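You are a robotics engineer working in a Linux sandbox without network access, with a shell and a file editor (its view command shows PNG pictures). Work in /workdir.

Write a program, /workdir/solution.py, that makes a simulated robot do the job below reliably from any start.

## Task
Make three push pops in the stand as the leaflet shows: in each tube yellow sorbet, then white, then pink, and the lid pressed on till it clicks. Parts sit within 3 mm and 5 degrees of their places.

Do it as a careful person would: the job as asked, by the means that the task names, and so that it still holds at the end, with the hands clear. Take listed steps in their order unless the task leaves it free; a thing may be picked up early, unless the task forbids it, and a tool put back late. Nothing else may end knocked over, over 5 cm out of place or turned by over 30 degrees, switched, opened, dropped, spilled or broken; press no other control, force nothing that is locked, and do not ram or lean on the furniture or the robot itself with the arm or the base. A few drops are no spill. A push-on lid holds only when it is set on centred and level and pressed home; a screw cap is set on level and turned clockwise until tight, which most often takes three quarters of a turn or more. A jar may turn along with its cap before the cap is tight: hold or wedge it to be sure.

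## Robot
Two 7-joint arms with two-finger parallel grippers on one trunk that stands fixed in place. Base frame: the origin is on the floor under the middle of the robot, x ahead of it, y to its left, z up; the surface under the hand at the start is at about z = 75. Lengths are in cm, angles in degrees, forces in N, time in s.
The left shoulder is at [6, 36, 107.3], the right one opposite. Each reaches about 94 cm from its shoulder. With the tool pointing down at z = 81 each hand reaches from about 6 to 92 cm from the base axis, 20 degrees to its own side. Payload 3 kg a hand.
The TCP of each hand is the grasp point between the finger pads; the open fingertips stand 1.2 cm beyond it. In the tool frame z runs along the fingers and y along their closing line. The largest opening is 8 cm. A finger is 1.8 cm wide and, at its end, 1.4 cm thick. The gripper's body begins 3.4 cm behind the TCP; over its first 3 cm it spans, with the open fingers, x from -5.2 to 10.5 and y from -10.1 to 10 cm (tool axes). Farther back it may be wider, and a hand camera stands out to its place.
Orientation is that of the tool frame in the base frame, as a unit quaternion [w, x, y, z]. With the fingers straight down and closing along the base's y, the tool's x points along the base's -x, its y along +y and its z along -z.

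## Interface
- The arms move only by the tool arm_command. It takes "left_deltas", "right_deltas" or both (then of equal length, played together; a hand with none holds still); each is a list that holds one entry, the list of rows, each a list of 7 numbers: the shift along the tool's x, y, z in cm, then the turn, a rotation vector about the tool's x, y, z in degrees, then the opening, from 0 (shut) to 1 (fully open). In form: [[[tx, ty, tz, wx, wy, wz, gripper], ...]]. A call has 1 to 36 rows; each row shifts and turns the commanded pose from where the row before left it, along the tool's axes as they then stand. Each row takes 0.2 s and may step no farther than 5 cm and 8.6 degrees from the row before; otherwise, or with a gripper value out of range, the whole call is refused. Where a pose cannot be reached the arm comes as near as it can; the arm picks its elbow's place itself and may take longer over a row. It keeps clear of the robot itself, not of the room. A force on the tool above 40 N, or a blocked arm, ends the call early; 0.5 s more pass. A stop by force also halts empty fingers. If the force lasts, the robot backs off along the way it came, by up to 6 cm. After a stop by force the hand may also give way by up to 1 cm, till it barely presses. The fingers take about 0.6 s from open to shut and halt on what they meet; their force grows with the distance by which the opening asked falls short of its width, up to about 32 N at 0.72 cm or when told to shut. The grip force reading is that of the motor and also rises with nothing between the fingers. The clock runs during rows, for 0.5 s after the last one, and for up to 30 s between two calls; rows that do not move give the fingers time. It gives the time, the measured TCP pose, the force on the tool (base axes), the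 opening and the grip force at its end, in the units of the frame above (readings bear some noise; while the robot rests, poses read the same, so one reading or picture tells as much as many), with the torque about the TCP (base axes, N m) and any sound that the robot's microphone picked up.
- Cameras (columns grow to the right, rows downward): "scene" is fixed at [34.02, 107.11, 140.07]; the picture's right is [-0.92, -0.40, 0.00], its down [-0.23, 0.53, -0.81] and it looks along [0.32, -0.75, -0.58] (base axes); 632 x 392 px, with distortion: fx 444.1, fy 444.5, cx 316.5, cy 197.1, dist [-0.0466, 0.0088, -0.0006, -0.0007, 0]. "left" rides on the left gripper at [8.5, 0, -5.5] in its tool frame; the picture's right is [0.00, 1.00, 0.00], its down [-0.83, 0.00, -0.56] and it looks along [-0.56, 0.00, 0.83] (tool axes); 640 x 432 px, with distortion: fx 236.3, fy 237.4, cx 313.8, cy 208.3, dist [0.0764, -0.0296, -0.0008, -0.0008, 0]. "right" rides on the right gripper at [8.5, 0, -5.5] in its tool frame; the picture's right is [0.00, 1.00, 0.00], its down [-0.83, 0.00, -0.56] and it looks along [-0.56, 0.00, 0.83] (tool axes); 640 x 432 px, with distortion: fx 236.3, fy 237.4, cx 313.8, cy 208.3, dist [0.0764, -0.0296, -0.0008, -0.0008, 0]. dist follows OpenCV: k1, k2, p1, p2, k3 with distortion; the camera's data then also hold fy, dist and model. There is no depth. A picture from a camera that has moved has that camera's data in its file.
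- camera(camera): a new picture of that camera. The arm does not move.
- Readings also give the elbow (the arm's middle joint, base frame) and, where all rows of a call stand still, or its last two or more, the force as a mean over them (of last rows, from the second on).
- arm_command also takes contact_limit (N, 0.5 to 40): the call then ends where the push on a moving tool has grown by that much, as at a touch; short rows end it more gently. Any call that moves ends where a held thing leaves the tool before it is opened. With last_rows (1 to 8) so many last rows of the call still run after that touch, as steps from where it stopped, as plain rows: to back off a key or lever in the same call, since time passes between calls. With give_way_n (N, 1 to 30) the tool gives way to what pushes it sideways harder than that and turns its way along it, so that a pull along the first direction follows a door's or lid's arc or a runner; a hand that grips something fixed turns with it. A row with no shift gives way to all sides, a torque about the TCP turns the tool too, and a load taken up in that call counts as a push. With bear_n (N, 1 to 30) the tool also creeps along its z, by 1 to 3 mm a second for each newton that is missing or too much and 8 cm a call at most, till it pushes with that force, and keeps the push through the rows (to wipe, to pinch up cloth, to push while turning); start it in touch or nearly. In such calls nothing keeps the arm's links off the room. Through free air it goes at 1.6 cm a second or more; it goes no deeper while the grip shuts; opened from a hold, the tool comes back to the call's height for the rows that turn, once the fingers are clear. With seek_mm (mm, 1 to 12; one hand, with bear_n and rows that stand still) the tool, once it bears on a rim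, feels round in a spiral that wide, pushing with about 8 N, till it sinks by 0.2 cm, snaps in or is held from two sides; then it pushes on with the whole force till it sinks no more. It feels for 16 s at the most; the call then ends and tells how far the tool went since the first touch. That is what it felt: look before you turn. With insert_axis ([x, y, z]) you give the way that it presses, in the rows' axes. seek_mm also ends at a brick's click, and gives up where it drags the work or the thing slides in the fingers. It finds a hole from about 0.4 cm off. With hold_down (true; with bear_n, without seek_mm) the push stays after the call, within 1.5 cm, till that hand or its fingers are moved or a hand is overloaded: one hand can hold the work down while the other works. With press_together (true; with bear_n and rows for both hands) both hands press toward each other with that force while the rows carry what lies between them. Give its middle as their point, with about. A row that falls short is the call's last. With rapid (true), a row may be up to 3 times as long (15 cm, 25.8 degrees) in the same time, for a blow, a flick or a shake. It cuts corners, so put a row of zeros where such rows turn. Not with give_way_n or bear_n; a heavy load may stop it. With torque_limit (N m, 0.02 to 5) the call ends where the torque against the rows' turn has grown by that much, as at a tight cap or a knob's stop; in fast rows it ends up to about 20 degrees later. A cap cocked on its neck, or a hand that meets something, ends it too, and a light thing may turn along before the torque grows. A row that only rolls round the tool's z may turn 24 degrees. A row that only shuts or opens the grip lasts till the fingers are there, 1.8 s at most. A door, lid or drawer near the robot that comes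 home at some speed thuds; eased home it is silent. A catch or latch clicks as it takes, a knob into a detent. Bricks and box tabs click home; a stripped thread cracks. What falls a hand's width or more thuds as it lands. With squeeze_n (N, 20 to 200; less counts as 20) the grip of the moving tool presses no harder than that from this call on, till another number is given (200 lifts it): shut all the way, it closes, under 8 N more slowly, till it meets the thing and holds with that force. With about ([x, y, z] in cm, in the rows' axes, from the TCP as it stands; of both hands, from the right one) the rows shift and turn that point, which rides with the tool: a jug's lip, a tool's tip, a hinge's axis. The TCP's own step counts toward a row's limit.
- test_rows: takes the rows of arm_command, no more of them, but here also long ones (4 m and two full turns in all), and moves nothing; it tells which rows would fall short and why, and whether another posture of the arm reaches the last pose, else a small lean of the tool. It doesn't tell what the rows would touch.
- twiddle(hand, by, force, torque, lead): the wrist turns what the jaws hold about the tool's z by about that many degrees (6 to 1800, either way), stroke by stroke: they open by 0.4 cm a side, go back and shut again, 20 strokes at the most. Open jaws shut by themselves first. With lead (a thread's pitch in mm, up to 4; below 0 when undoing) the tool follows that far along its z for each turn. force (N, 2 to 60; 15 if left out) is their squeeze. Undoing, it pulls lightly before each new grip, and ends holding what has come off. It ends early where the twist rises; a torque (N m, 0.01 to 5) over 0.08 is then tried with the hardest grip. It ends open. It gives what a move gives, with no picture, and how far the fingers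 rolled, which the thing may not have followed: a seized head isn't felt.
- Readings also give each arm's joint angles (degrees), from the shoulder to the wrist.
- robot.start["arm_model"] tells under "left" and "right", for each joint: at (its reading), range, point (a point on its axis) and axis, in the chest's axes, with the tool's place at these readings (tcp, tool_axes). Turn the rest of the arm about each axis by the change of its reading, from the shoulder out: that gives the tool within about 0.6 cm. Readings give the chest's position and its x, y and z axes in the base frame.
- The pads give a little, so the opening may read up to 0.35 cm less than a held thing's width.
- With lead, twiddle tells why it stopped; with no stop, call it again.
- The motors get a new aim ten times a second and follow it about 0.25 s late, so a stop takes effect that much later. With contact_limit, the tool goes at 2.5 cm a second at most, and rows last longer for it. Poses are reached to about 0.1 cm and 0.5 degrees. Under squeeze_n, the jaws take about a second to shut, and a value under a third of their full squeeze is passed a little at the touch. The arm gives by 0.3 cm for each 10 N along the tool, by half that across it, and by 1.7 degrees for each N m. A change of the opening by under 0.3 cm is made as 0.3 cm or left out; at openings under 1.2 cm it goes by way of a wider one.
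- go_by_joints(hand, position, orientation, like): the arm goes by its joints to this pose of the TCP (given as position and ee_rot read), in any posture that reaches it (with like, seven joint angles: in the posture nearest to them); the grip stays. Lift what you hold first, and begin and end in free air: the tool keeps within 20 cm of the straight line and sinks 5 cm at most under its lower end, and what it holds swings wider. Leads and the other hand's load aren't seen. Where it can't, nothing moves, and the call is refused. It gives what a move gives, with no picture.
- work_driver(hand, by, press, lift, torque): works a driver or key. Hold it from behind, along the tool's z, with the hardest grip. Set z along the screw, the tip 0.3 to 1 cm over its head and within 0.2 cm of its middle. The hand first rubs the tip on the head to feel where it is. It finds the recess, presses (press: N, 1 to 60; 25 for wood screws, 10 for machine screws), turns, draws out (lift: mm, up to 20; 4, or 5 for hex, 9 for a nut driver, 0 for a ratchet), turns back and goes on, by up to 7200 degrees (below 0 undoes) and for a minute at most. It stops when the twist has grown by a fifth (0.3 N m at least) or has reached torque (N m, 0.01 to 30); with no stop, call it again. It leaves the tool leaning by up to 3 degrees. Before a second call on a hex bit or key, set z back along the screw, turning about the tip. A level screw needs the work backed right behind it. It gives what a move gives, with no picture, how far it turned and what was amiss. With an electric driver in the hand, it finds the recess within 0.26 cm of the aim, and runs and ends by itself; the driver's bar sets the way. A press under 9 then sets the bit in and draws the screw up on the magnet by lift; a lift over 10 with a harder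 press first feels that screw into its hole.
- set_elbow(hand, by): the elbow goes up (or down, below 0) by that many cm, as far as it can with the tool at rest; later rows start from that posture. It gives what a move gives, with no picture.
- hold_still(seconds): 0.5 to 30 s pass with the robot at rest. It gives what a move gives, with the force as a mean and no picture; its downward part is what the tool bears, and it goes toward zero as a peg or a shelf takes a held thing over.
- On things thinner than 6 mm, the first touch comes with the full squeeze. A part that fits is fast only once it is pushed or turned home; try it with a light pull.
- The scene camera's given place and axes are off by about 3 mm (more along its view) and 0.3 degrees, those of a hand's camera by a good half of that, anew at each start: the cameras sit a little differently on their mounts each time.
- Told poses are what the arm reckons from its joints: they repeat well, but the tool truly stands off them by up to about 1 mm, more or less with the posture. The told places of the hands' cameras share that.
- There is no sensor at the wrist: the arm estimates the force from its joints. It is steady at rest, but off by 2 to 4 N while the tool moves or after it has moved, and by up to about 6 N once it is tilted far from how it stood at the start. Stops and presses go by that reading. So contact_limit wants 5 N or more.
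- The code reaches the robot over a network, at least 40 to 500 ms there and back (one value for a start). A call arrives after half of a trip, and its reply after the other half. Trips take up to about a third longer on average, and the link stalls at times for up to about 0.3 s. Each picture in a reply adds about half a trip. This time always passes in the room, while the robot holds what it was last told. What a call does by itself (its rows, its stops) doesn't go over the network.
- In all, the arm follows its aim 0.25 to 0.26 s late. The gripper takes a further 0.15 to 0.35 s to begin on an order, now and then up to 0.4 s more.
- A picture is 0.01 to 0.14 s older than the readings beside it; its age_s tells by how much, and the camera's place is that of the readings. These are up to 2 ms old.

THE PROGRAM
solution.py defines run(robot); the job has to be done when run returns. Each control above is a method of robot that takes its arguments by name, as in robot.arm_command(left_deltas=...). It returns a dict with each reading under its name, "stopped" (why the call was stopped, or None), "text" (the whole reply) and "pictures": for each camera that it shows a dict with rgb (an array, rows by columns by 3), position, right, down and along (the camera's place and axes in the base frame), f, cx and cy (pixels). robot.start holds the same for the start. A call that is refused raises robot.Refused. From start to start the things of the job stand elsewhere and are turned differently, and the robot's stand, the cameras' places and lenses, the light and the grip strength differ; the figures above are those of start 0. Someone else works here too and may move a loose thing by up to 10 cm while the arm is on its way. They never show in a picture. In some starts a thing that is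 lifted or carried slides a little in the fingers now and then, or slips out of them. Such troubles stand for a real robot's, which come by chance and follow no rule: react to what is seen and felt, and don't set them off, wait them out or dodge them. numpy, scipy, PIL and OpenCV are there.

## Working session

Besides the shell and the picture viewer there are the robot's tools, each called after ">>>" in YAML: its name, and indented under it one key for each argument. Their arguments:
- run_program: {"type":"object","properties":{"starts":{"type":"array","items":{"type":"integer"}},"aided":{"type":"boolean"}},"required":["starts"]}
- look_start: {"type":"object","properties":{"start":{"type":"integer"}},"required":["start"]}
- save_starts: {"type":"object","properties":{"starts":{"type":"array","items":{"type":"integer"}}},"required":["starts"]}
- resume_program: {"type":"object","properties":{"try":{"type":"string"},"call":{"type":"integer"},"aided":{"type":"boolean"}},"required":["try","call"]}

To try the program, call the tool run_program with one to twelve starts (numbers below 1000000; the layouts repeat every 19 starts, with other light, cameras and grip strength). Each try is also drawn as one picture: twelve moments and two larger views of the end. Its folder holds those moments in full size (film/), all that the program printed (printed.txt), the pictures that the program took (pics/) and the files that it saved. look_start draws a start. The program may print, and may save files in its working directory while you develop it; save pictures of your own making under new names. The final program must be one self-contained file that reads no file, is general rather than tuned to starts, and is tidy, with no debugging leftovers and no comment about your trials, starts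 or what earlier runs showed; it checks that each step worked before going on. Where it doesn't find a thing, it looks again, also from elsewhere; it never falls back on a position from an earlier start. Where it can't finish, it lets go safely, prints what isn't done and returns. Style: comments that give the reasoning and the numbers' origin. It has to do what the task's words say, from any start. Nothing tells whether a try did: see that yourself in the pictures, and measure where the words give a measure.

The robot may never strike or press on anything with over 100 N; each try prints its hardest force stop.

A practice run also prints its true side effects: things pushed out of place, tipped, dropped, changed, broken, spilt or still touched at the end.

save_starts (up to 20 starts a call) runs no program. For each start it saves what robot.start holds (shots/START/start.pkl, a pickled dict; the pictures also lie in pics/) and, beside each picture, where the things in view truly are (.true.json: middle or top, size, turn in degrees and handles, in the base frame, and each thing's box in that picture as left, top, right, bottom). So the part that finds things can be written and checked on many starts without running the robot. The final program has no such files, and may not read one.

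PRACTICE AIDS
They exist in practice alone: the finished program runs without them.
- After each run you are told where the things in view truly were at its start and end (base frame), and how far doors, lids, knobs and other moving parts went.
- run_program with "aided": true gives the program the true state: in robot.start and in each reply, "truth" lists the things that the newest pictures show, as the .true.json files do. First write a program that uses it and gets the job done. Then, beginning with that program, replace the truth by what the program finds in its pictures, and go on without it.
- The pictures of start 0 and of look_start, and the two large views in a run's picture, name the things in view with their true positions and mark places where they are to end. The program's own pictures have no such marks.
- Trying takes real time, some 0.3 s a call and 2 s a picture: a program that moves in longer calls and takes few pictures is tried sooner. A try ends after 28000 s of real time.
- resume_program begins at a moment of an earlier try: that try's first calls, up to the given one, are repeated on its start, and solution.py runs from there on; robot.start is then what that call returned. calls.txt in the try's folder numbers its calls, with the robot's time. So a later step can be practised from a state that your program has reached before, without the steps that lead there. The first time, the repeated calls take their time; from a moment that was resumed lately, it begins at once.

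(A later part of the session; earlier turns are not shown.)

```bash
cd /workdir; cat src/p0_head.py; cat src/p4_job.py
```

```text
"""Make three push pops: tubes into the stand, then yellow, white and pink sorbet, then the lids.

Lengths are in cm, angles in degrees, forces in N. The sizes of the parts and of the hand were
measured from close-up pictures. Where things lie comes only from the hand cameras, at run time.
"""
import heapq
from contextlib import suppress
from dataclasses import dataclass, replace
from functools import cached_property
from itertools import combinations

import cv2
import numpy as np
from scipy import ndimage
from scipy.spatial.transform import Rotation

# ---------------------------------------------------------------------------------------------
# The parts
# ---------------------------------------------------------------------------------------------
TABLE = 75.0
UP = np.array([0.0, 0.0, 1.0])

# The stand as boxes (low and high corner) about the middle of its top face: base, end walls, plate.
STAND_TOP = TABLE + 7.8
STAND_BOXES = np.array([[[-11.5, -5.5, -7.8], [11.5, 5.5, -4.8]],
                        [[-11.3, -3.0, -4.8], [-10.1, 3.0, -1.0]],
                        [[10.1, -3.0, -4.8], [11.3, 3.0, -1.0]],
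                        [[-11.5, -4.0, -1.0], [11.5, 4.0, 0.0]]])
HOLE_PITCH, HOLE_RADIUS = 7.5, 0.46

# A tube is a white stick under a clear cup. Its origin is the middle of the cup's underside, and
# its axis points to the mouth. A profile lists (height, radius) of a turned shape.
STICK, STICK_RADIUS, CUP, TUBE_RADIUS = 6.8, 0.4, 7.4, 2.36
PISTON_TOP, PISTON_RADIUS = 0.5, 2.19  # the white disc in the cup that the sorbet rests on
STICK_PROFILE = ((-STICK, 0.13), (-STICK + 0.5, STICK_RADIUS), (0.0, STICK_RADIUS))
CUP_PROFILE = ((0.0, TUBE_RADIUS), (CUP, TUBE_RADIUS))
MOUTH = STAND_TOP + CUP

LEAFLET_WIDTH, LEAFLET_HEIGHT, LEAFLET_LEAN = 42.0, 30.0, 30.0


@dataclass(frozen=True)
class Kind:
    """A kind of part. The origin of a disc (a sorbet round or a lid) is the middle of its underside."""
    name: str
    colour: str
    profile: tuple
    lift: float                       # the rack or the tray may hold it this much above the table
    seat: float                       # the height of its origin when it is in its place
    opening: float                    # the jaws pass it at this opening and still miss its neighbours

    @property
    def height(self):
        return self.profile[-1][0]

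    @property
    def radius(self):
        return max(radius for _, radius in self.profile)

    @property
    def cover(self):
        """The height of the face that is seen from above. In an upright tube that is the piston."""
        return PISTON_TOP if self is TUBE else self.height

    @property
    def rests_at(self):
        """The height of a loose part's origin, to within half its lift. Tubes lie on their sides."""
        return TABLE + self.lift / 2 + (self.radius if self is TUBE else 0.0)


ROUND = 2.15                          # the thickness of a sorbet round
ROUND_PROFILE = ((0.0, 1.9), (0.2, 2.1), (ROUND - 0.2, 2.1), (ROUND, 1.9))
LID_PROFILE = ((0.0, 2.65), (1.2, 2.65), (1.3, 2.55))
TUBE = Kind("tube", "white", STICK_PROFILE + CUP_PROFILE, lift=0.6, seat=STAND_TOP, opening=5.8)
SORBETS = tuple(Kind(colour + " sorbet", colour, ROUND_PROFILE, lift=0.4,
                     seat=STAND_TOP + PISTON_TOP + layer * ROUND, opening=5.6)
                for layer, colour in enumerate(("yellow", "white", "pink")))
LID = Kind("lid", "teal", LID_PROFILE, lift=0.0, seat=MOUTH - 1.1, opening=7.0)
KINDS = (TUBE, *SORBETS, LID)         # in the leaflet's order

# Hues as (log red/green, log blue/green) once the grey table is balanced to zero. Such ratios
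# hardly change between light and shade. "white" takes in all greys; brightness tells them apart.
HUES = {"white": (0.02, -0.03), "wood": (0.23, -0.34), "yellow": (0.2, -0.9),
        "pink": (0.8, 0.28), "teal": (-0.75, 0.0)}


# ---------------------------------------------------------------------------------------------
# Geometry
# ---------------------------------------------------------------------------------------------
def unit(v):
    return v / np.maximum(np.linalg.norm(v, axis=-1, keepdims=True), 1e-9)


def turn(axis, angle):
    return Rotation.from_rotvec(np.multiply(axis, angle), degrees=True).as_matrix()


def heading(yaw):
    return np.array([np.cos(np.radians(yaw)), np.sin(np.radians(yaw)), 0.0])


def bearing(v):
    return np.degrees(np.arctan2(v[1], v[0]))


def wrap(angle):
    return (angle + 180.0) % 360.0 - 180.0


def at_height(point, z):
    return np.array([point[0], point[1], z])


def apart(a, b):
    """Distance between two points as seen from above."""
    return float(np.hypot(a[0] - b[0], a[1] - b[1]))


def attitude(yaw, lean, roll=0.0):
    """Tool axes. With all angles 0 the fingers point down and the camera is on the robot's side.
    Lean swings the fingers away from the camera's side; roll tips their closing line."""
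    return Rotation.from_euler("ZYX", [yaw, -lean, roll], degrees=True).as_matrix() * [-1, 1, -1]


def corners(low, high):
    return np.array([[x, y, z] for x in (low[0], high[0]) for y in (low[1], high[1])
                     for z in (low[2], high[2])], float)


def grid(low, high, step):
    """Points of a regular grid that spans a box, its faces included."""
    spans = [np.linspace(a, b, int(np.ceil(abs(b - a) / step)) + 1) for a, b in zip(low, high)]
    return np.stack(np.meshgrid(*spans, indexing="ij"), -1)


def box_distance(points, origin, axes, low, high):
    """Signed distance of points from a box that is given in a frame of its own."""
    local = (points - origin) @ axes
    return beyond(np.maximum(np.subtract(low, local), np.subtract(local, high)))


def cylinder_distance(points, origin, axis, radius, length):
    along = (points - origin) @ axis
    across = np.linalg.norm(points - origin - along[..., None] * axis, axis=-1)
    return beyond(np.stack([across - radius, np.maximum(-along, along - length)], -1))


def beyond(excess):
    return np.linalg.norm(np.maximum(excess, 0), axis=-1) + np.minimum(excess.max(-1), 0)


# ---------------------------------------------------------------------------------------------
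# The hand, in the tool frame
# ---------------------------------------------------------------------------------------------
MAX_OPENING, FINGERTIP, FINGER_HALF_WIDTH, FINGER_THICKNESS = 8.0, 1.2, 0.9, 1.4
# Sections of a finger: z, and its inner and outer face beyond half the opening.
FINGER = ((FINGERTIP, 0.0, 1.4), (-0.6, 0.0, 1.4), (-0.9, 0.5, 1.65), (-2.3, 0.9, 2.6), (-3.4, 1.0, 2.8))
HAND_BOXES = (((-2.6, -10.2, -11.0), (2.6, 10.2, -3.4)),      # body
              ((-5.7, -1.8, -8.3), (-2.6, 1.8, -4.3)),        # the box on its back
              ((2.6, -1.5, -8.5), (8.8, 1.5, -4.5)),          # camera and bracket
              ((8.8, -1.5, -8.5), (10.6, 1.5, -6.0)),
              ((-4.5, -9.5, -14.0), (4.5, 9.5, -11.0)),       # flange with its knob
              ((-6.0, -6.0, -28.0), (6.0, 6.0, -14.0)))       # wrist
HAND_POINTS = np.concatenate([grid(low, high, 2.0).reshape(-1, 3) for low, high in HAND_BOXES])


def finger_pieces(opening):
    """Corners of the convex pieces that make up the two fingers."""
    return [np.array([[x, side * (opening / 2 + y), z] for z, *faces in pair for y in faces
                      for x in (-FINGER_HALF_WIDTH, 0.0, FINGER_HALF_WIDTH)])
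            for pair in zip(FINGER, FINGER[1:]) for side in (1, -1)]


def fingertip_drop(lean):
    """How far the lowest corner of a fingertip hangs below the TCP."""
    cos, sin, _ = heading(abs(lean))
    return FINGERTIP * cos + FINGER_HALF_WIDTH * sin


# ---------------------------------------------------------------------------------------------
# The job
# ---------------------------------------------------------------------------------------------
YAWS = np.arange(-180, 180, 15)
HOVER = 7.0                           # from this far above a grasp the camera sees a part all round
TUBE_LEAN = -48.0                     # a lying tube is taken like this, so that upright the lean is 42
TUBE_HOLD = CUP - 1.8                 # and this far up its cup, so that the hand clears the other tubes
# Sorbet dents from about 7 N on. A round is 4.1 to 4.2 cm wide, and jaws that aim at 4 cm press it
# with 1 to 4 N. The second aim is for a round that the first holds with less.
SOFT_GRIPS = 3.99, 3.89
SEATED = 0.5                          # a part this near its seat is home: heights are measured to 0.3 cm
ATTEMPTS = 7


def upright_lean(load):
    return bearing([-load.axis[2], -load.axis[0]])


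def level_pose(load, origin, yaw, tilt=0.0):
    """The pose that puts a load's origin at a place, its axis upright or tilted ahead by tilt."""
    roll = 0.0 if tilt else np.degrees(np.arctan(-load.axis[1] / load.axis[2]))
    lean = upright_lean(load) - tilt
    return Pose(origin - attitude(yaw, lean, roll) @ load.origin, yaw, lean, roll)


def laying_pose(load, spot, yaw):
    """The pose that lays a load on the table: a tube on its side, a disc flat. A disc that has swung
    too far for the wrist is set on its edge, so little tilted that it tips flat."""
    if load.kind is TUBE:
        return level_pose(load, at_height(spot, TABLE + TUBE_RADIUS), yaw, 90.0)
    tilt = upright_lean(load) - np.clip(upright_lean(load), -38, 30)
    return level_pose(load, at_height(spot, TABLE + load.kind.radius * heading(abs(tilt))[1]), yaw, tilt)


def grasp_pose(part, yaw, lean, roll=0.0):
    """The pose that brings the pads' middle, 0.5 cm beyond the TCP, onto a part's axis."""
    if part.kind is TUBE:
        yaw += wrap(bearing(part.axis) - yaw)
        middle = part.origin + CUP / 2 * part.axis
        return Pose(middle - 0.5 * attitude(yaw, lean, roll)[:, 2], yaw, lean, roll)
    # A round is taken by its upper half, so that its lower centimetre is in the tube before the
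    # fingertips meet the rim. A lid is taken as low as the table allows.
    tips = part.origin[2] + (0.3 if part.kind is LID else 0.95)
    return Pose(part.origin - 0.5 * attitude(yaw, lean)[:, 2], yaw, lean).at(tips + fingertip_drop(lean))


class Job:
    def __init__(self, robot):
        self.left, self.right = Arm(robot, "left"), Arm(robot, "right")
        self.troubles = Mishap, robot.Refused
        self.room = Room()
        self.surveys = 0
        self.clicked = set()          # the places whose lids were heard to click
        self.begun = self.left.pose   # where the latest manoeuvre began,
        self.failed = []              # and those that went wrong in the present step

    # ----- getting about

    def start(self, arm, options, opening=None, spare=None):
        """Go to the first pose of the best of some manoeuvres, and return its poses. One that is
        like a failed one costs more, so that a new attempt comes and looks from elsewhere."""
        options = [(cost + 25 * sum(map(poses[0].likeness, self.failed)), poses) for cost, poses in options]
        way, poses = self.room.choose(arm, options, opening or arm.opening, spare)
        arm.go(*way)
        self.begun = poses[0]
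        return poses

    def twist(self, arm, position, yaw):
        """A cost: with the camera on the robot's side the last joint is mid-range and glare is least."""
        return abs(wrap(yaw - arm.azimuth(position))) / 6

    def park(self, arm):
        """Go high up before the shoulder. Work near the shoulder swings the elbow out for good, and
        this is the place to undo that."""
        self.start(arm, [(0, [Pose(arm.shoulder + [42, 0, 0], 0.0)])])
        if arm.elbow_out() and not arm.load:
            arm.straighten()

    # ----- looking

    def look(self, arm):
        """A picture with the load left out."""
        view = arm.look()
        if arm.load:
            arm.carried(arm.pose).hide_in(view)
        return view

    def survey(self):
        """Look over all the table that the left hand reaches, each time from somewhere else."""
        arm, room = self.left, self.room
        if arm.elbow_out():
            self.park(arm)
        dx, dy, yaw = ((0, 0, 0), (4, -9, -20), (-4, 9, 20))[self.surveys % 3]
        self.surveys += 1
        views = []
        for x, y in ((42, 30), (62, 30), (62, -2), (62, -34), (42, -34), (42, -2)):
            place = at_height(arm.shoulder + [x + dx, y + dy, 0], TABLE + 31)
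            with suppress(Mishap):    # the other views overlap enough to do without one
                self.start(arm, [(inward, [Pose(place - inward * heading(arm.azimuth(place)), yaw, -10.0)])
                                 for inward in (0, 4, 8, 12)])
            views.append(self.look(arm))
        middle = at_height(arm.shoulder + [52, 0, 0], TABLE)
        stand = find_stand(views, middle, room.fills(), room.stand)
        if not stand:
            raise Mishap("the stand is not in sight")
        # Near its shoulder the arm has the fewest attitudes, so that end is filled first.
        if not room.stand and apart(stand.hole(0), arm.shoulder) > apart(stand.hole(2), arm.shoulder):
            stand.yaw += 180
        room.stand = stand
        room.leaflet = room.leaflet or find_leaflet(views, stand.centre)
        if not arm.mount.any():
            self.calibrate(arm)
        for view in views:
            view.remount(arm.mount)
        plan = Plan(middle, 60, TABLE, 0.5)
        room.bare = plan, bare_table(views, plan)
        room.loose = []
        for kind in KINDS:
            found = [part for view in views
                     for part in find_parts(room.screen(view), kind, view.eye + [8, 0, 0], 32)]
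            room.loose += distinct(found)[:3 - sum(kind in pop for pop in room.pops)]

    def calibrate(self, arm):
        """The camera sits some 2 mm off its told place. Views of the empty stand from three sides
        only agree once that is corrected."""
        stand, fills, views = self.room.stand, self.room.fills(), []
        for twist in (0, -65, 65):
            yaw = arm.azimuth(stand.centre) + twist
            self.start(arm, [(0, [Pose(stand.centre + 14 * UP, yaw)])])
            views.append(arm.look())

        def model(numbers, view):
            view.remount(numbers[3:])
            return stand_outline(at_height(numbers, STAND_TOP), numbers[2], fills, view.eye, NARROW_FACE)

        start = np.r_[stand.centre[:2], stand.yaw, np.zeros(6)]
        numbers, support = fit(views, model, start, start, (1, 1, 2) + (0.2,) * 6, (6, 4, 3, 2, 1.5, 1.5))
        if support < 0.7:
            raise Mishap("the stand is not where it was")
        arm.mount, self.room.stand = numbers[3:], Stand(at_height(numbers, STAND_TOP), numbers[2])

    def sight(self, arm, part):
        """Measure a loose part again from near by."""
        view = arm.look()
        found = measure_part(self.room.screen(view, np.linalg.norm(part.origin - view.eye)), part, 1.2)
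        if not found:
            raise Mishap(f"the {part.kind.name} is not where it was")
        part.origin, part.axis = found.origin, found.axis
< truncated lines 328-377 >
...sp.position - grasp_pose(part, *grasp.angles).position
        # Look from above and once more just over it, since someone may move it meanwhile.
        for height in (kind.radius + 1.5 if kind is TUBE else 2.5, 0.0):
            self.sight(arm, part)
            grasp = grasp_pose(part, *grasp.angles).moved(aside)
            if apart(grasp.position, arm.pose.position) > 0.2:
                arm.go(grasp.at(arm.pose.position[2]), step=2.0)
            if not arm.feel(grasp.moved(height * UP), 6):
                raise Mishap(f"the fingers met something on the way to the {kind.name}")
        self.close_on(arm, part)
        self.room.loose.remove(part)
        arm.go(grasp.moved(HOVER * UP), step=1.5)
        self.sight_load(arm)

    def close_on(self, arm, part):
        kind = part.kind
        for width in SOFT_GRIPS if kind in SORBETS else [0.0]:
            arm.close_to(width)
            if arm.holds(kind) and arm.read("grip_force") > 1.0:
                arm.grasp = arm.load = arm.grasped(part)
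                arm.load.origin[1] = arm.load.axis[1] = 0.0  # the jaws centre and align it
                return
            arm.set_opening(kind.opening)  # they only make steps of 0.3 cm or more
        raise Mishap(f"the fingers did not close on the {kind.name}")

    def let_go(self, arm):
        part, arm.load = arm.carried(arm.pose), None
        arm.set_opening(part.kind.opening)
        return part

    def layings(self, arm):
        """The places on bare table, with 5 cm to spare, where the load could be laid: (spot, pose)."""
        plan, radii = self.room.bare
        spots = plan.points[::6, ::6][radii[::6, ::6] > 5.0]
        for spot in spots[self.room.distance(spots + UP) > 5.0]:
            for yaw in arm.azimuth(spot) + np.arange(-90, 91, 30):
                ends = spot + np.outer([-STICK, CUP], heading(yaw))
                if arm.load.kind is not TUBE or self.room.bare_radius(ends).min() > 5.0:
                    yield spot, laying_pose(arm.load, spot, yaw)

    def lay(self, arm, pose):
        """Bring the load down till the table bears it, and let go."""
        arm.go(pose.moved(1.2 * UP), step=2.0)
        arm.feel(pose.moved(-0.1 * UP), 5, step=0.3)
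        return self.let_go(arm)

    def set_down(self, arm):
        """Leave the load on bare table, where the left hand reaches it with ease."""
        options = [(abs(apart(spot, self.left.shoulder) - 55) + self.twist(arm, spot, pose.yaw)
                    + apart(spot, arm.pose.position) / 3, [pose.moved(HOVER * UP), pose])
                   for spot, pose in self.layings(arm)]
        hover, pose = self.start(arm, options, arm.load.kind.opening)
        part = self.lay(arm, pose)
        self.room.loose.append(part)
        arm.go(hover)
        return part

    def fetch(self, kind):
        """Get a part of this kind into the left hand. The right brings one that is out of its reach."""
        arm = self.left
        if not any(part.kind is kind for part in self.room.loose):
            self.survey()
        parts = sorted((part for part in self.room.loose if part.kind is kind),
                       key=lambda part: (sum(apart(part.origin, pose.position) < 4.5 for pose in self.failed),
                                         apart(part.origin, arm.shoulder)))
        if not parts:
            raise Mishap(f"no {kind.name} is in sight")
        if arm.elbow_out():
            self.park(arm)
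        for part in parts:
            with suppress(Mishap):
                self.room.choose(arm, self.grasps(arm, part), kind.opening, part.origin)
                break
        else:
            part = min(parts, key=lambda part: part.origin[1])
            if part.origin[1] > 15:   # farther over, the right arm would come under the left
                raise Mishap(f"the {kind.name} is out of reach")
            self.park(arm)
            self.take(self.right, part)
            part = self.set_down(self.right)
            self.park(self.right)
        self.take(arm, part)
        if kind is TUBE:
            self.regrasp_tube(arm)

    def regrasp_tube(self, arm):
        """To stand a tube up, the hand has to hold it aslant from the mouth's side, and the rack is
        too far out for that. So lay it on bare table nearer in and swing the hand round it. The jaws
        stay just beside it, so that it cannot roll off."""
        options = []
        for spot, laid in self.layings(arm):
            hold = spot + TUBE_HOLD * heading(laid.yaw) + (TUBE_RADIUS + 0.05) * UP
            aslant = Pose(hold, laid.yaw, TUBE_LEAN)
            options.append((apart(spot, arm.pose.position) + self.twist(arm, spot, laid.yaw),
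                            [laid.moved(HOVER * UP), laid, aslant, aslant.moved(12 * UP)]))
        *_, aslant, lifted = self.start(arm, options, TUBE.opening)
        axis = heading(aslant.yaw)
        tube = Part(TUBE, at_height(aslant.position - TUBE_HOLD * axis, TABLE + TUBE_RADIUS), axis)
        self.sight_load(arm)
        self.lay(arm, laying_pose(arm.load, tube.origin, aslant.yaw))
        arm.go(aslant)
        self.close_on(arm, tube)
        arm.go(lifted, step=2.0)
        self.sight_load(arm)

    # ----- putting in

    def line_up(self, arm, index, height):
        """The pose, at the hand's present yaw, that holds the load upright this high over a hole."""
        return level_pose(arm.load, at_height(self.room.stand.hole(index), height), arm.pose.yaw)

    def come_over(self, arm, index, high, low):
        """Bring the load high over a hole, from a side that also allows it to go low, and look at the
        stand. Seen from across the stand, the neighbouring tubes hide nothing."""
        hole, stand_yaw = self.room.stand.hole(index), self.room.stand.yaw
        options = []
        for yaw in stand_yaw + YAWS:
            over, down = (level_pose(arm.load, at_height(hole, z), yaw) for z in (high, low))
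            looking = replace(over, lean=min(over.lean, 10.0))  # with more it would look past the stand
            options.append((abs(wrap(2 * (yaw - stand_yaw) - 180)) / 6 + self.twist(arm, hole, yaw),
                            [looking, over, down]))
        self.start(arm, options, arm.load.kind.opening, spare=hole)
        self.sight_stand(arm)

    def put_tube(self, arm, index):
        tip_in = STAND_TOP + STICK    # the tube's height when its tip is level with the plate
        high = MOUTH + STICK + 1.5
        self.come_over(arm, index, high, STAND_TOP - 0.4)
        arm.go(self.line_up(arm, index, high))
        if not arm.feel(self.line_up(arm, index, tip_in + 1.0), 8):
            raise Mishap("the stick met something above the stand")
        # The stick's point finds the hole from 3 mm off. Where the picture errs by more, try round about.
        for nudge in (0.0, *(0.25 * spokes(UP, 6)[[0, 2, 4, 1, 3, 5]])):
            hole = measure_hole(self.sight_load(arm), self.room.stand.hole(index))
            if hole is None:
                raise Mishap("the hole is not where it was")
            self.room.stand.centre += hole - self.room.stand.hole(index)
            arm.go(self.line_up(arm, index, tip_in + 0.4).moved(nudge), step=0.5)
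            for limit in (6, 8, 8):   # once the tip is in, a stop may be mere rubbing
                arm.feel(self.line_up(arm, index, STAND_TOP - 0.4).moved(nudge), limit)
                height = arm.carried(arm.pose).origin[2]
                if height < STAND_TOP + 0.5:
                    return
                if height > tip_in - 0.3:
                    break
            arm.go(self.line_up(arm, index, tip_in + 1.0).moved(nudge), step=1.5)
        raise Mishap("the stick missed its hole")

    def come_to_mouth(self, arm, index):
        self.come_over(arm, index, MOUTH + 3.5, MOUTH - 1.1)
        arm.go(self.line_up(arm, index, MOUTH + 0.6), step=1.5)
        self.sight_stand(arm)
        arm.go(self.line_up(arm, index, MOUTH + 0.3), step=0.5)

    def put_round(self, arm, index):
        self.come_to_mouth(arm, index)
        # The fingers do not fit into the tube: they stop 1 mm over the rim, and the round slides down.
        arm.feel(arm.pose.at(MOUTH + 0.1 + fingertip_drop(arm.pose.lean)), 5, step=0.3)
        # The grip is so light that a round which meets the rim just swings or rides up in it.
        self.sight_load(arm)
        part = arm.carried(arm.pose)
        if part.origin[2] > MOUTH - 0.3 or part.axis[2] < np.cos(np.radians(10)):
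            raise Mishap("the round did not go into the mouth")

    def put_lid(self, arm, index):
        self.come_to_mouth(arm, index)
        self.press(arm, index, self.line_up(arm, index, LID.seat))
        if index not in self.clicked:
            self.sight_load(arm)
            if arm.carried(arm.pose).origin[2] > MOUTH - 0.3:
                raise Mishap("the lid did not go over the rim")

    def press(self, arm, index, home):
        """A lid clicks at about 20 N. Under 28 N the arm gives by up to 1.6 cm, so the aim lies deeper."""
        arm.feel(home.moved(-2.0 * UP), 28, step=0.12)
        if "snap" in str(arm.reading.get("heard")):
            self.clicked.add(index)
        arm.go(arm.pose.at(arm.measured()[0][2] + 0.1), step=0.3)

    def press_again(self, arm, index):
        """Press with the shut fingertips on the middle of a lid that lies on its tube."""
        home = at_height(self.room.stand.hole(index), LID.seat + LID.height + FINGERTIP)
        arm.set_opening(0.0)
        options = [(self.twist(arm, home, yaw), [Pose(home + 3 * UP, yaw), Pose(home, yaw)]) for yaw in YAWS]
        over, home = self.start(arm, options, spare=home)
        self.press(arm, index, home)
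        arm.go(over)
        arm.set_opening(LID.opening)

    def tip_flat(self, arm, kind, index, side, limit):
        """A round can wedge aslant on its way down. One finger fits into the tube, with its outer
        edge on the axis. It stops 0.5 cm short of squashing the round, which by then falls flat."""
        middle = at_height(self.room.stand.hole(index), kind.seat + ROUND + 0.5 + FINGERTIP)
        options = []
        for off in YAWS:
            way = self.room.stand.yaw + side + off
            for yaw in (way - 90, way + 90):
                down = Pose(middle + (arm.opening / 2 + FINGER_THICKNESS) * heading(way), yaw)
                options.append((abs(off) + self.twist(arm, middle, yaw), [down.at(MOUTH + 3.5), down]))
        over, down = self.start(arm, options, spare=middle)
        arm.feel(down.moved(1.9 * UP), 6)
        arm.feel(down, limit, step=0.08)
        arm.go(arm.pose.at(over.position[2]), step=1.0)

    def put(self, arm, index):
        kind = arm.load.kind
        (self.put_tube if kind is TUBE else self.put_lid if kind is LID else self.put_round)(arm, index)
        self.room.pops[index].append(kind)
        self.let_go(arm)
        arm.go(arm.pose.moved(5 * UP), step=2.0)

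    def rise(self, kind, index):
        """Look straight down into a tube: how far above its seat the part is, or None if it is not there."""
        arm, hole = self.left, self.room.stand.hole(index)
        self.start(arm, [(abs(yaw - arm.pose.yaw), [Pose(at_height(hole + 6 * heading(yaw), MOUTH + 8), yaw)])
                         for yaw in arm.pose.yaw + YAWS])
        rise = measure_seated(arm.look(), kind, hole)
        self.room.pops[index] = list(KINDS[:KINDS.index(kind) + (rise is not None)])
        return rise

    def in_place(self, kind, index):
        rise = self.rise(kind, index)
        if kind is LID and rise is not None and rise < 1.5 and index not in self.clicked:
            self.press_again(self.left, index)
            rise = self.rise(kind, index)
        # How easily a round tips depends on where the finger meets it. Only the last push could dent it.
        for side, limit in ((45, 6), (225, 6), (135, 6), (315, 6), (45, 14)):
            if kind in SORBETS and rise is not None and rise > SEATED:
                self.tip_flat(self.left, kind, index, side, limit)
                rise = self.rise(kind, index)
        if rise is not None and rise > SEATED:
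            raise Mishap("it is not all the way down")
        if kind is LID and rise is not None and index not in self.clicked:
            raise Mishap("it has not clicked")  # a loose lid lies only 1 mm higher, too little to see
        return rise is not None

    # ----- the whole job

    def withdraw(self, arm):
        """Straight up, as far as the arm can, is the one way that is free wherever it has stopped."""
        with suppress(Mishap):
            arm.go(arm.pose.above(min(arm.pose.position[2] + HOVER, MOUTH + 8)), step=1.5)

    def take_stock(self, keep):
        """Get the hands clear and look at everything anew. A load that is not of the kind to keep is
        laid down, so that the next attempt begins with a fresh grasp."""
        arm = self.left
        for each in (self.right, arm):
            self.withdraw(each)
            if each.load:
                with suppress(Mishap):
                    self.sight_load(each)
        if self.right.load:
            self.set_down(self.right)
        self.park(self.right)
        self.survey()
        if arm.load and arm.load.kind is not keep:
            self.set_down(arm)

    def add(self, kind, index):
        """Put one part in its place; after a mishap, take stock and try again. True if it is there."""
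        arm = self.left
        for attempt in range(ATTEMPTS):
            try:
                if attempt or arm.load or self.right.load or not self.room.loose:
                    self.take_stock(keep=kind if attempt % 2 else None)
                if attempt and not arm.load and self.in_place(kind, index):
                    return True
                if not arm.load:
                    self.fetch(kind)
                self.put(arm, index)
                if self.in_place(kind, index):
                    return True
                raise Mishap("it is not in its place")
            except self.troubles as trouble:
                self.failed.append(self.begun)
                print(f"{kind.name} for place {index + 1}, attempt {attempt + 1}: {trouble}")
        return False

    def make_pops(self):
        """Follow the leaflet step by step. A pop that cannot be continued is left as it is."""
        going = [0, 1, 2]
        for kind in KINDS:
            self.failed = []
            for index in list(going):
                if not self.add(kind, index):
                    going.remove(index)
                    print(f"Not done: pop {index + 1}, from its {kind.name} on.")

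    def clear_hands(self):
        for arm in (self.right, self.left):
            with suppress(*self.troubles):
                self.withdraw(arm)
                if arm.load:
                    self.set_down(arm)
            with suppress(*self.troubles):
                self.park(arm)


def run(robot):
    job = Job(robot)
    job.make_pops()
    job.clear_hands()
```

```bash
cd /workdir; sed -n 140,205p src/p4_job.py; grep -n "def close_to" -A22 src/p3_move.py; grep -n "def holds" -A12 src/p3_move.py; cat dev/m9.py
```

```text
        arm.mount, self.room.stand = numbers[3:], Stand(at_height(numbers, STAND_TOP), numbers[2])

    def sight(self, arm, part):
        """Measure a loose part again from near by."""
        view = arm.look()
        found = measure_part(self.room.screen(view, np.linalg.norm(part.origin - view.eye)), part, 1.2)
        if not found:
            raise Mishap(f"the {part.kind.name} is not where it was")
        part.origin, part.axis = found.origin, found.axis

    def sight_load(self, arm):
        """Measure how the load sits in the fingers, and return the picture."""
        view = arm.look()
        kind, load = arm.load.kind, measure_held(view, arm.grasp, arm.read("gripper_width"))
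        # Shut jaws tell whether a tube or a lid is there. The light grip on a round tells less, so a
        # round has to be seen. A faint outline, as of white on grey, will do if the rest is as before.
        as_before = arm.holds(kind) and np.linalg.norm(load.origin - arm.load.origin) < 0.2
        seen = load.moved(view.tcp, view.tool_axes)
        core = view.share(kind.colour, turned_points(((0.5, 1.2), (ROUND - 0.5, 1.2)), seen.origin, seen.axis))
        if kind in SORBETS and load.support > (0.35 if as_before else 0.55) and core > 0.8:
            arm.load = load
        elif not arm.holds(kind):
            arm.load = None
            raise Mishap(f"the {kind.name} has slipped out of the fingers")
        elif kind in SORBETS:
            raise Mishap(f"the {kind.name} sits badly in the fingers")
        else:
            arm.load = load
        return view

    def sight_stand(self, arm):
        """Measure the load and the stand in one picture, so that the camera's errors shift both alike."""
        view = self.sight_load(arm)
        arm.carried(arm.pose).hide_in(view)
        stand = measure_stand(view, self.room.stand, self.room.fills())
        if stand.support < 0.45:
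            raise Mishap("the stand is not where it was")
        self.room.stand = stand

    # ----- taking and setting down

    def grasps(self, arm, part):
        """The ways to come down on a part. Leaning the hand adds reach and gets it past the stand."""
        if part.kind is TUBE:
            options = [(abs(lean) + 4 * abs(roll), grasp_pose(part, 0.0, lean, roll))
                       for lean in (0, 10, 20, -10, -20, -30) for roll in (0, 8, -8, 14, -14)]
        else:
            options = [(abs(lean) + self.twist(arm, part.origin, yaw), grasp_pose(part, yaw, lean))
                       for yaw in YAWS for lean in (0, 10, 20, 25, 30, -10, -15, -20, -30, -38)]
            if self.failed:           # in a tight spot it helps to take a disc a little off its middle
                options += [(cost + 60, grasp.moved(aside))
                            for cost, grasp in options for aside in 0.5 * spokes(UP, 6)]
        return [(cost, [grasp.moved(HOVER * UP), grasp]) for cost, grasp in options]

    def take(self, arm, part):
        kind = part.kind
        arm.set_opening(kind.opening)
        _, grasp = self.start(arm, self.grasps(arm, part), spare=part.origin)
        aside = grasp.position - grasp_pose(part, *grasp.angles).position
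        # Look from above and once more just over it, since someone may move it meanwhile.
        for height in (kind.radius + 1.5 if kind is TUBE else 2.5, 0.0):
            self.sight(arm, part)
            grasp = grasp_pose(part, *grasp.angles).moved(aside)
            if apart(grasp.position, arm.pose.position) > 0.2:
                arm.go(grasp.at(arm.pose.position[2]), step=2.0)
            if not arm.feel(grasp.moved(height * UP), 6):
171:    def close_to(self, width):
172-        """The jaws travel by whole millimetres. If that leaves them wider than asked, they are sent
173-        on by their least step of 0.3 cm, which crushes soft food. So ask for a little more than
174-        the nearest width that they can reach."""
175-        now = self.read("gripper_width")
176-        self.set_opening(width and now - round(now - width, 1) + 0.03)
177-
178-    def holds(self, kind):
179-        """Whether the jaws press, and stand as wide as such a part, less what their pads give.
180-        Empty jaws at rest read up to 0.3 N."""
181-        return self.read("grip_force") > 0.4 and abs(self.read("gripper_width") - 2 * kind.radius) < 0.4
182-
183-    def elbow_out(self):
184-        return abs(self.read("joint angles")[2]) > 40
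185-
186-    def straighten(self):
187-        """Go back to the elbow-up posture of the start, at the present pose."""
188-        with suppress(self.robot.Refused):
189-            self.reading = self.robot.go_by_joints(hand=self.side, position=self.read("position"),
190-                                                   orientation=self.read("ee_rot"), like=self.rest)
191-        self.take_bearings()
192-
193-    def look(self):
178:    def holds(self, kind):
179-        """Whether the jaws press, and stand as wide as such a part, less what their pads give.
180-        Empty jaws at rest read up to 0.3 N."""
181-        return self.read("grip_force") > 0.4 and abs(self.read("gripper_width") - 2 * kind.radius) < 0.4
182-
183-    def elbow_out(self):
184-        return abs(self.read("joint angles")[2]) > 40
185-
186-    def straighten(self):
187-        """Go back to the elbow-up posture of the start, at the present pose."""
188-        with suppress(self.robot.Refused):
189-            self.reading = self.robot.go_by_joints(hand=self.side, position=self.read("position"),
190-                                                   orientation=self.read("ee_rot"), like=self.rest)
import glob,re,collections,numpy as np
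R=[]
for f in sorted(glob.glob('/workdir/runs/02[57]_*/log.txt')+glob.glob('/workdir/runs/03[6-9]_*/log.txt')+glob.glob('/workdir/runs/04*/log.txt')):
    kind=None; prev=None
    for l in open(f):
        if '=== ADD' in l: kind=l.split()[3]; first=True
        m=re.search(r'^\s*([\d.]+)\s+play (\S+) .* w ([\d.]+) ([\d.]+) ?(.*)',l)
        if not m: continue
        t,who,w,F,st=float(m[1]),m[2],float(m[3]),float(m[4]),m[5]
        if 'close_to' in who and kind in('yellow','pink'): R.append(dict(f=f.split('/')[-2],t=t,now=prev[1],w=w,F=F,stop='held' in st,dt=t-prev[0],second='close_on<take' in prev[2],kind=kind))
        prev=(t,w,who)
if __name__=='__main__':
    B=collections.defaultdict(list)
    for r in R:
        if not r['second']: B[r['now']].append(r)
    for n in sorted(B): print(n,len(B[n]),'w %.2f-%.2f'%(min(r['w'] for r in B[n]),max(r['w'] for r in B[n])),'F %.1f-%.1f'%(min(r['F'] for r in B[n]),max(r['F'] for r in B[n])),'stops',sum(r['stop'] for r in B[n]))
    for r in R:
        if r['stop'] or r['second'] or r['F']>5: print(r)
```

```bash
cd /workdir/dev; python3 m9.py 2>&1 | tail -60
```

```text
5.47 2 w 4.07-4.10 F 2.9-3.3 stops 0
5.48 2 w 3.64-4.05 F 2.8-22.7 stops 1
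5.49 6 w 4.04-4.09 F 1.8-3.3 stops 0
5.5 10 w 4.05-4.10 F 1.6-3.0 stops 0
5.51 15 w 4.06-4.10 F 0.6-3.2 stops 0
5.52 2 w 3.96-4.07 F 1.9-6.0 stops 0
5.53 1 w 4.08-4.08 F 1.4-1.4 stops 0
5.54 7 w 4.10-4.10 F 1.2-2.0 stops 0
5.55 16 w 3.74-4.08 F 2.0-19.4 stops 1
5.56 16 w 3.92-4.08 F 1.8-5.8 stops 1
5.57 13 w 4.03-4.07 F 1.3-3.6 stops 0
5.58 31 w 3.67-4.09 F 1.6-15.8 stops 1
5.59 28 w 4.03-4.11 F 1.5-3.2 stops 0
5.6 6 w 4.03-4.08 F 1.2-2.5 stops 1
5.61 6 w 4.05-4.08 F 1.0-2.3 stops 0
5.62 28 w 3.70-4.11 F 0.5-16.6 stops 2
5.63 11 w 4.06-4.09 F 0.9-2.2 stops 0
5.64 23 w 4.06-4.10 F 0.8-2.5 stops 1
5.65 8 w 4.00-4.03 F 2.2-3.7 stops 0
5.66 5 w 4.02-4.07 F 1.7-4.0 stops 0
5.76 1 w 4.07-4.07 F 3.7-3.7 stops 0
{'f': '025_start50', 't': 589.9, 'now': 5.56, 'w': 3.99, 'F': 2.3, 'stop': False, 'dt': 1.5, 'second': True, 'kind': 'pink'}
{'f': '025_start52', 't': 476.0, 'now': 5.58, 'w': 3.67, 'F': 15.8, 'stop': True, 'dt': 1.1999999999999886, 'second': False, 'kind': 'pink'}
{'f': '025_start52', 't': 478.2, 'now': 5.62, 'w': 3.98, 'F': 1.4, 'stop': False, 'dt': 1.1999999999999886, 'second': True, 'kind': 'pink'}
{'f': '025_start53', 't': 347.2, 'now': 5.55, 'w': 3.74, 'F': 19.4, 'stop': True, 'dt': 1.5, 'second': False, 'kind': 'yellow'}
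{'f': '025_start53', 't': 349.8, 'now': 5.62, 'w': 4.0, 'F': 1.1, 'stop': False, 'dt': 1.3000000000000114, 'second': True, 'kind': 'yellow'}
{'f': '025_start53', 't': 478.5, 'now': 5.62, 'w': 3.7, 'F': 16.6, 'stop': True, 'dt': 1.3999999999999773, 'second': False, 'kind': 'pink'}
{'f': '025_start53', 't': 480.7, 'now': 5.66, 'w': 3.92, 'F': 2.0, 'stop': False, 'dt': 1.3000000000000114, 'second': True, 'kind': 'pink'}
{'f': '025_start56', 't': 558.8, 'now': 5.59, 'w': 4.0, 'F': 3.3, 'stop': False, 'dt': 1.099999999999909, 'second': True, 'kind': 'pink'}
{'f': '027_start67', 't': 489.7, 'now': 5.6, 'w': 4.03, 'F': 1.5, 'stop': True, 'dt': 1.3999999999999773, 'second': False, 'kind': 'pink'}
{'f': '027_start70', 't': 302.3, 'now': 5.52, 'w': 3.96, 'F': 6.0, 'stop': False, 'dt': 1.6999999999999886, 'second': False, 'kind': 'yellow'}
{'f': '027_start70', 't': 531.1, 'now': 5.64, 'w': 4.08, 'F': 1.8, 'stop': True, 'dt': 1.6000000000000227, 'second': False, 'kind': 'pink'}
{'f': '027_start70', 't': 568.7, 'now': 5.56, 'w': 3.92, 'F': 5.8, 'stop': True, 'dt': 1.6000000000000227, 'second': False, 'kind': 'pink'}
{'f': '027_start79', 't': 559.7, 'now': 5.55, 'w': 3.95, 'F': 3.5, 'stop': False, 'dt': 1.1000000000000227, 'second': True, 'kind': 'pink'}
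{'f': '036_start100', 't': 569.0, 'now': 5.58, 'w': 4.0, 'F': 3.8, 'stop': False, 'dt': 1.3999999999999773, 'second': True, 'kind': 'pink'}
{'f': '036_start104', 't': 307.9, 'now': 5.55, 'w': 3.95, 'F': 4.4, 'stop': False, 'dt': 1.1999999999999886, 'second': True, 'kind': 'yellow'}
{'f': '036_start105', 't': 578.9, 'now': 5.58, 'w': 3.96, 'F': 4.4, 'stop': False, 'dt': 1.1999999999999318, 'second': True, 'kind': 'pink'}
{'f': '036_start108', 't': 565.1, 'now': 5.62, 'w': 4.06, 'F': 1.5, 'stop': True, 'dt': 1.3999999999999773, 'second': False, 'kind': 'pink'}
{'f': '036_start109', 't': 284.5, 'now': 5.48, 'w': 3.64, 'F': 22.7, 'stop': True, 'dt': 1.3999999999999773, 'second': False, 'kind': 'yellow'}
{'f': '036_start109', 't': 286.9, 'now': 5.6, 'w': 3.94, 'F': 1.2, 'stop': False, 'dt': 1.2999999999999545, 'second': True, 'kind': 'yellow'}
{'f': '037_start116', 't': 502.4, 'now': 5.57, 'w': 3.98, 'F': 3.3, 'stop': False, 'dt': 1.099999999999966, 'second': True, 'kind': 'pink'}
{'f': '037_start116', 't': 567.6, 'now': 5.59, 'w': 3.98, 'F': 2.4, 'stop': False, 'dt': 1.2000000000000455, 'second': True, 'kind': 'pink'}
```

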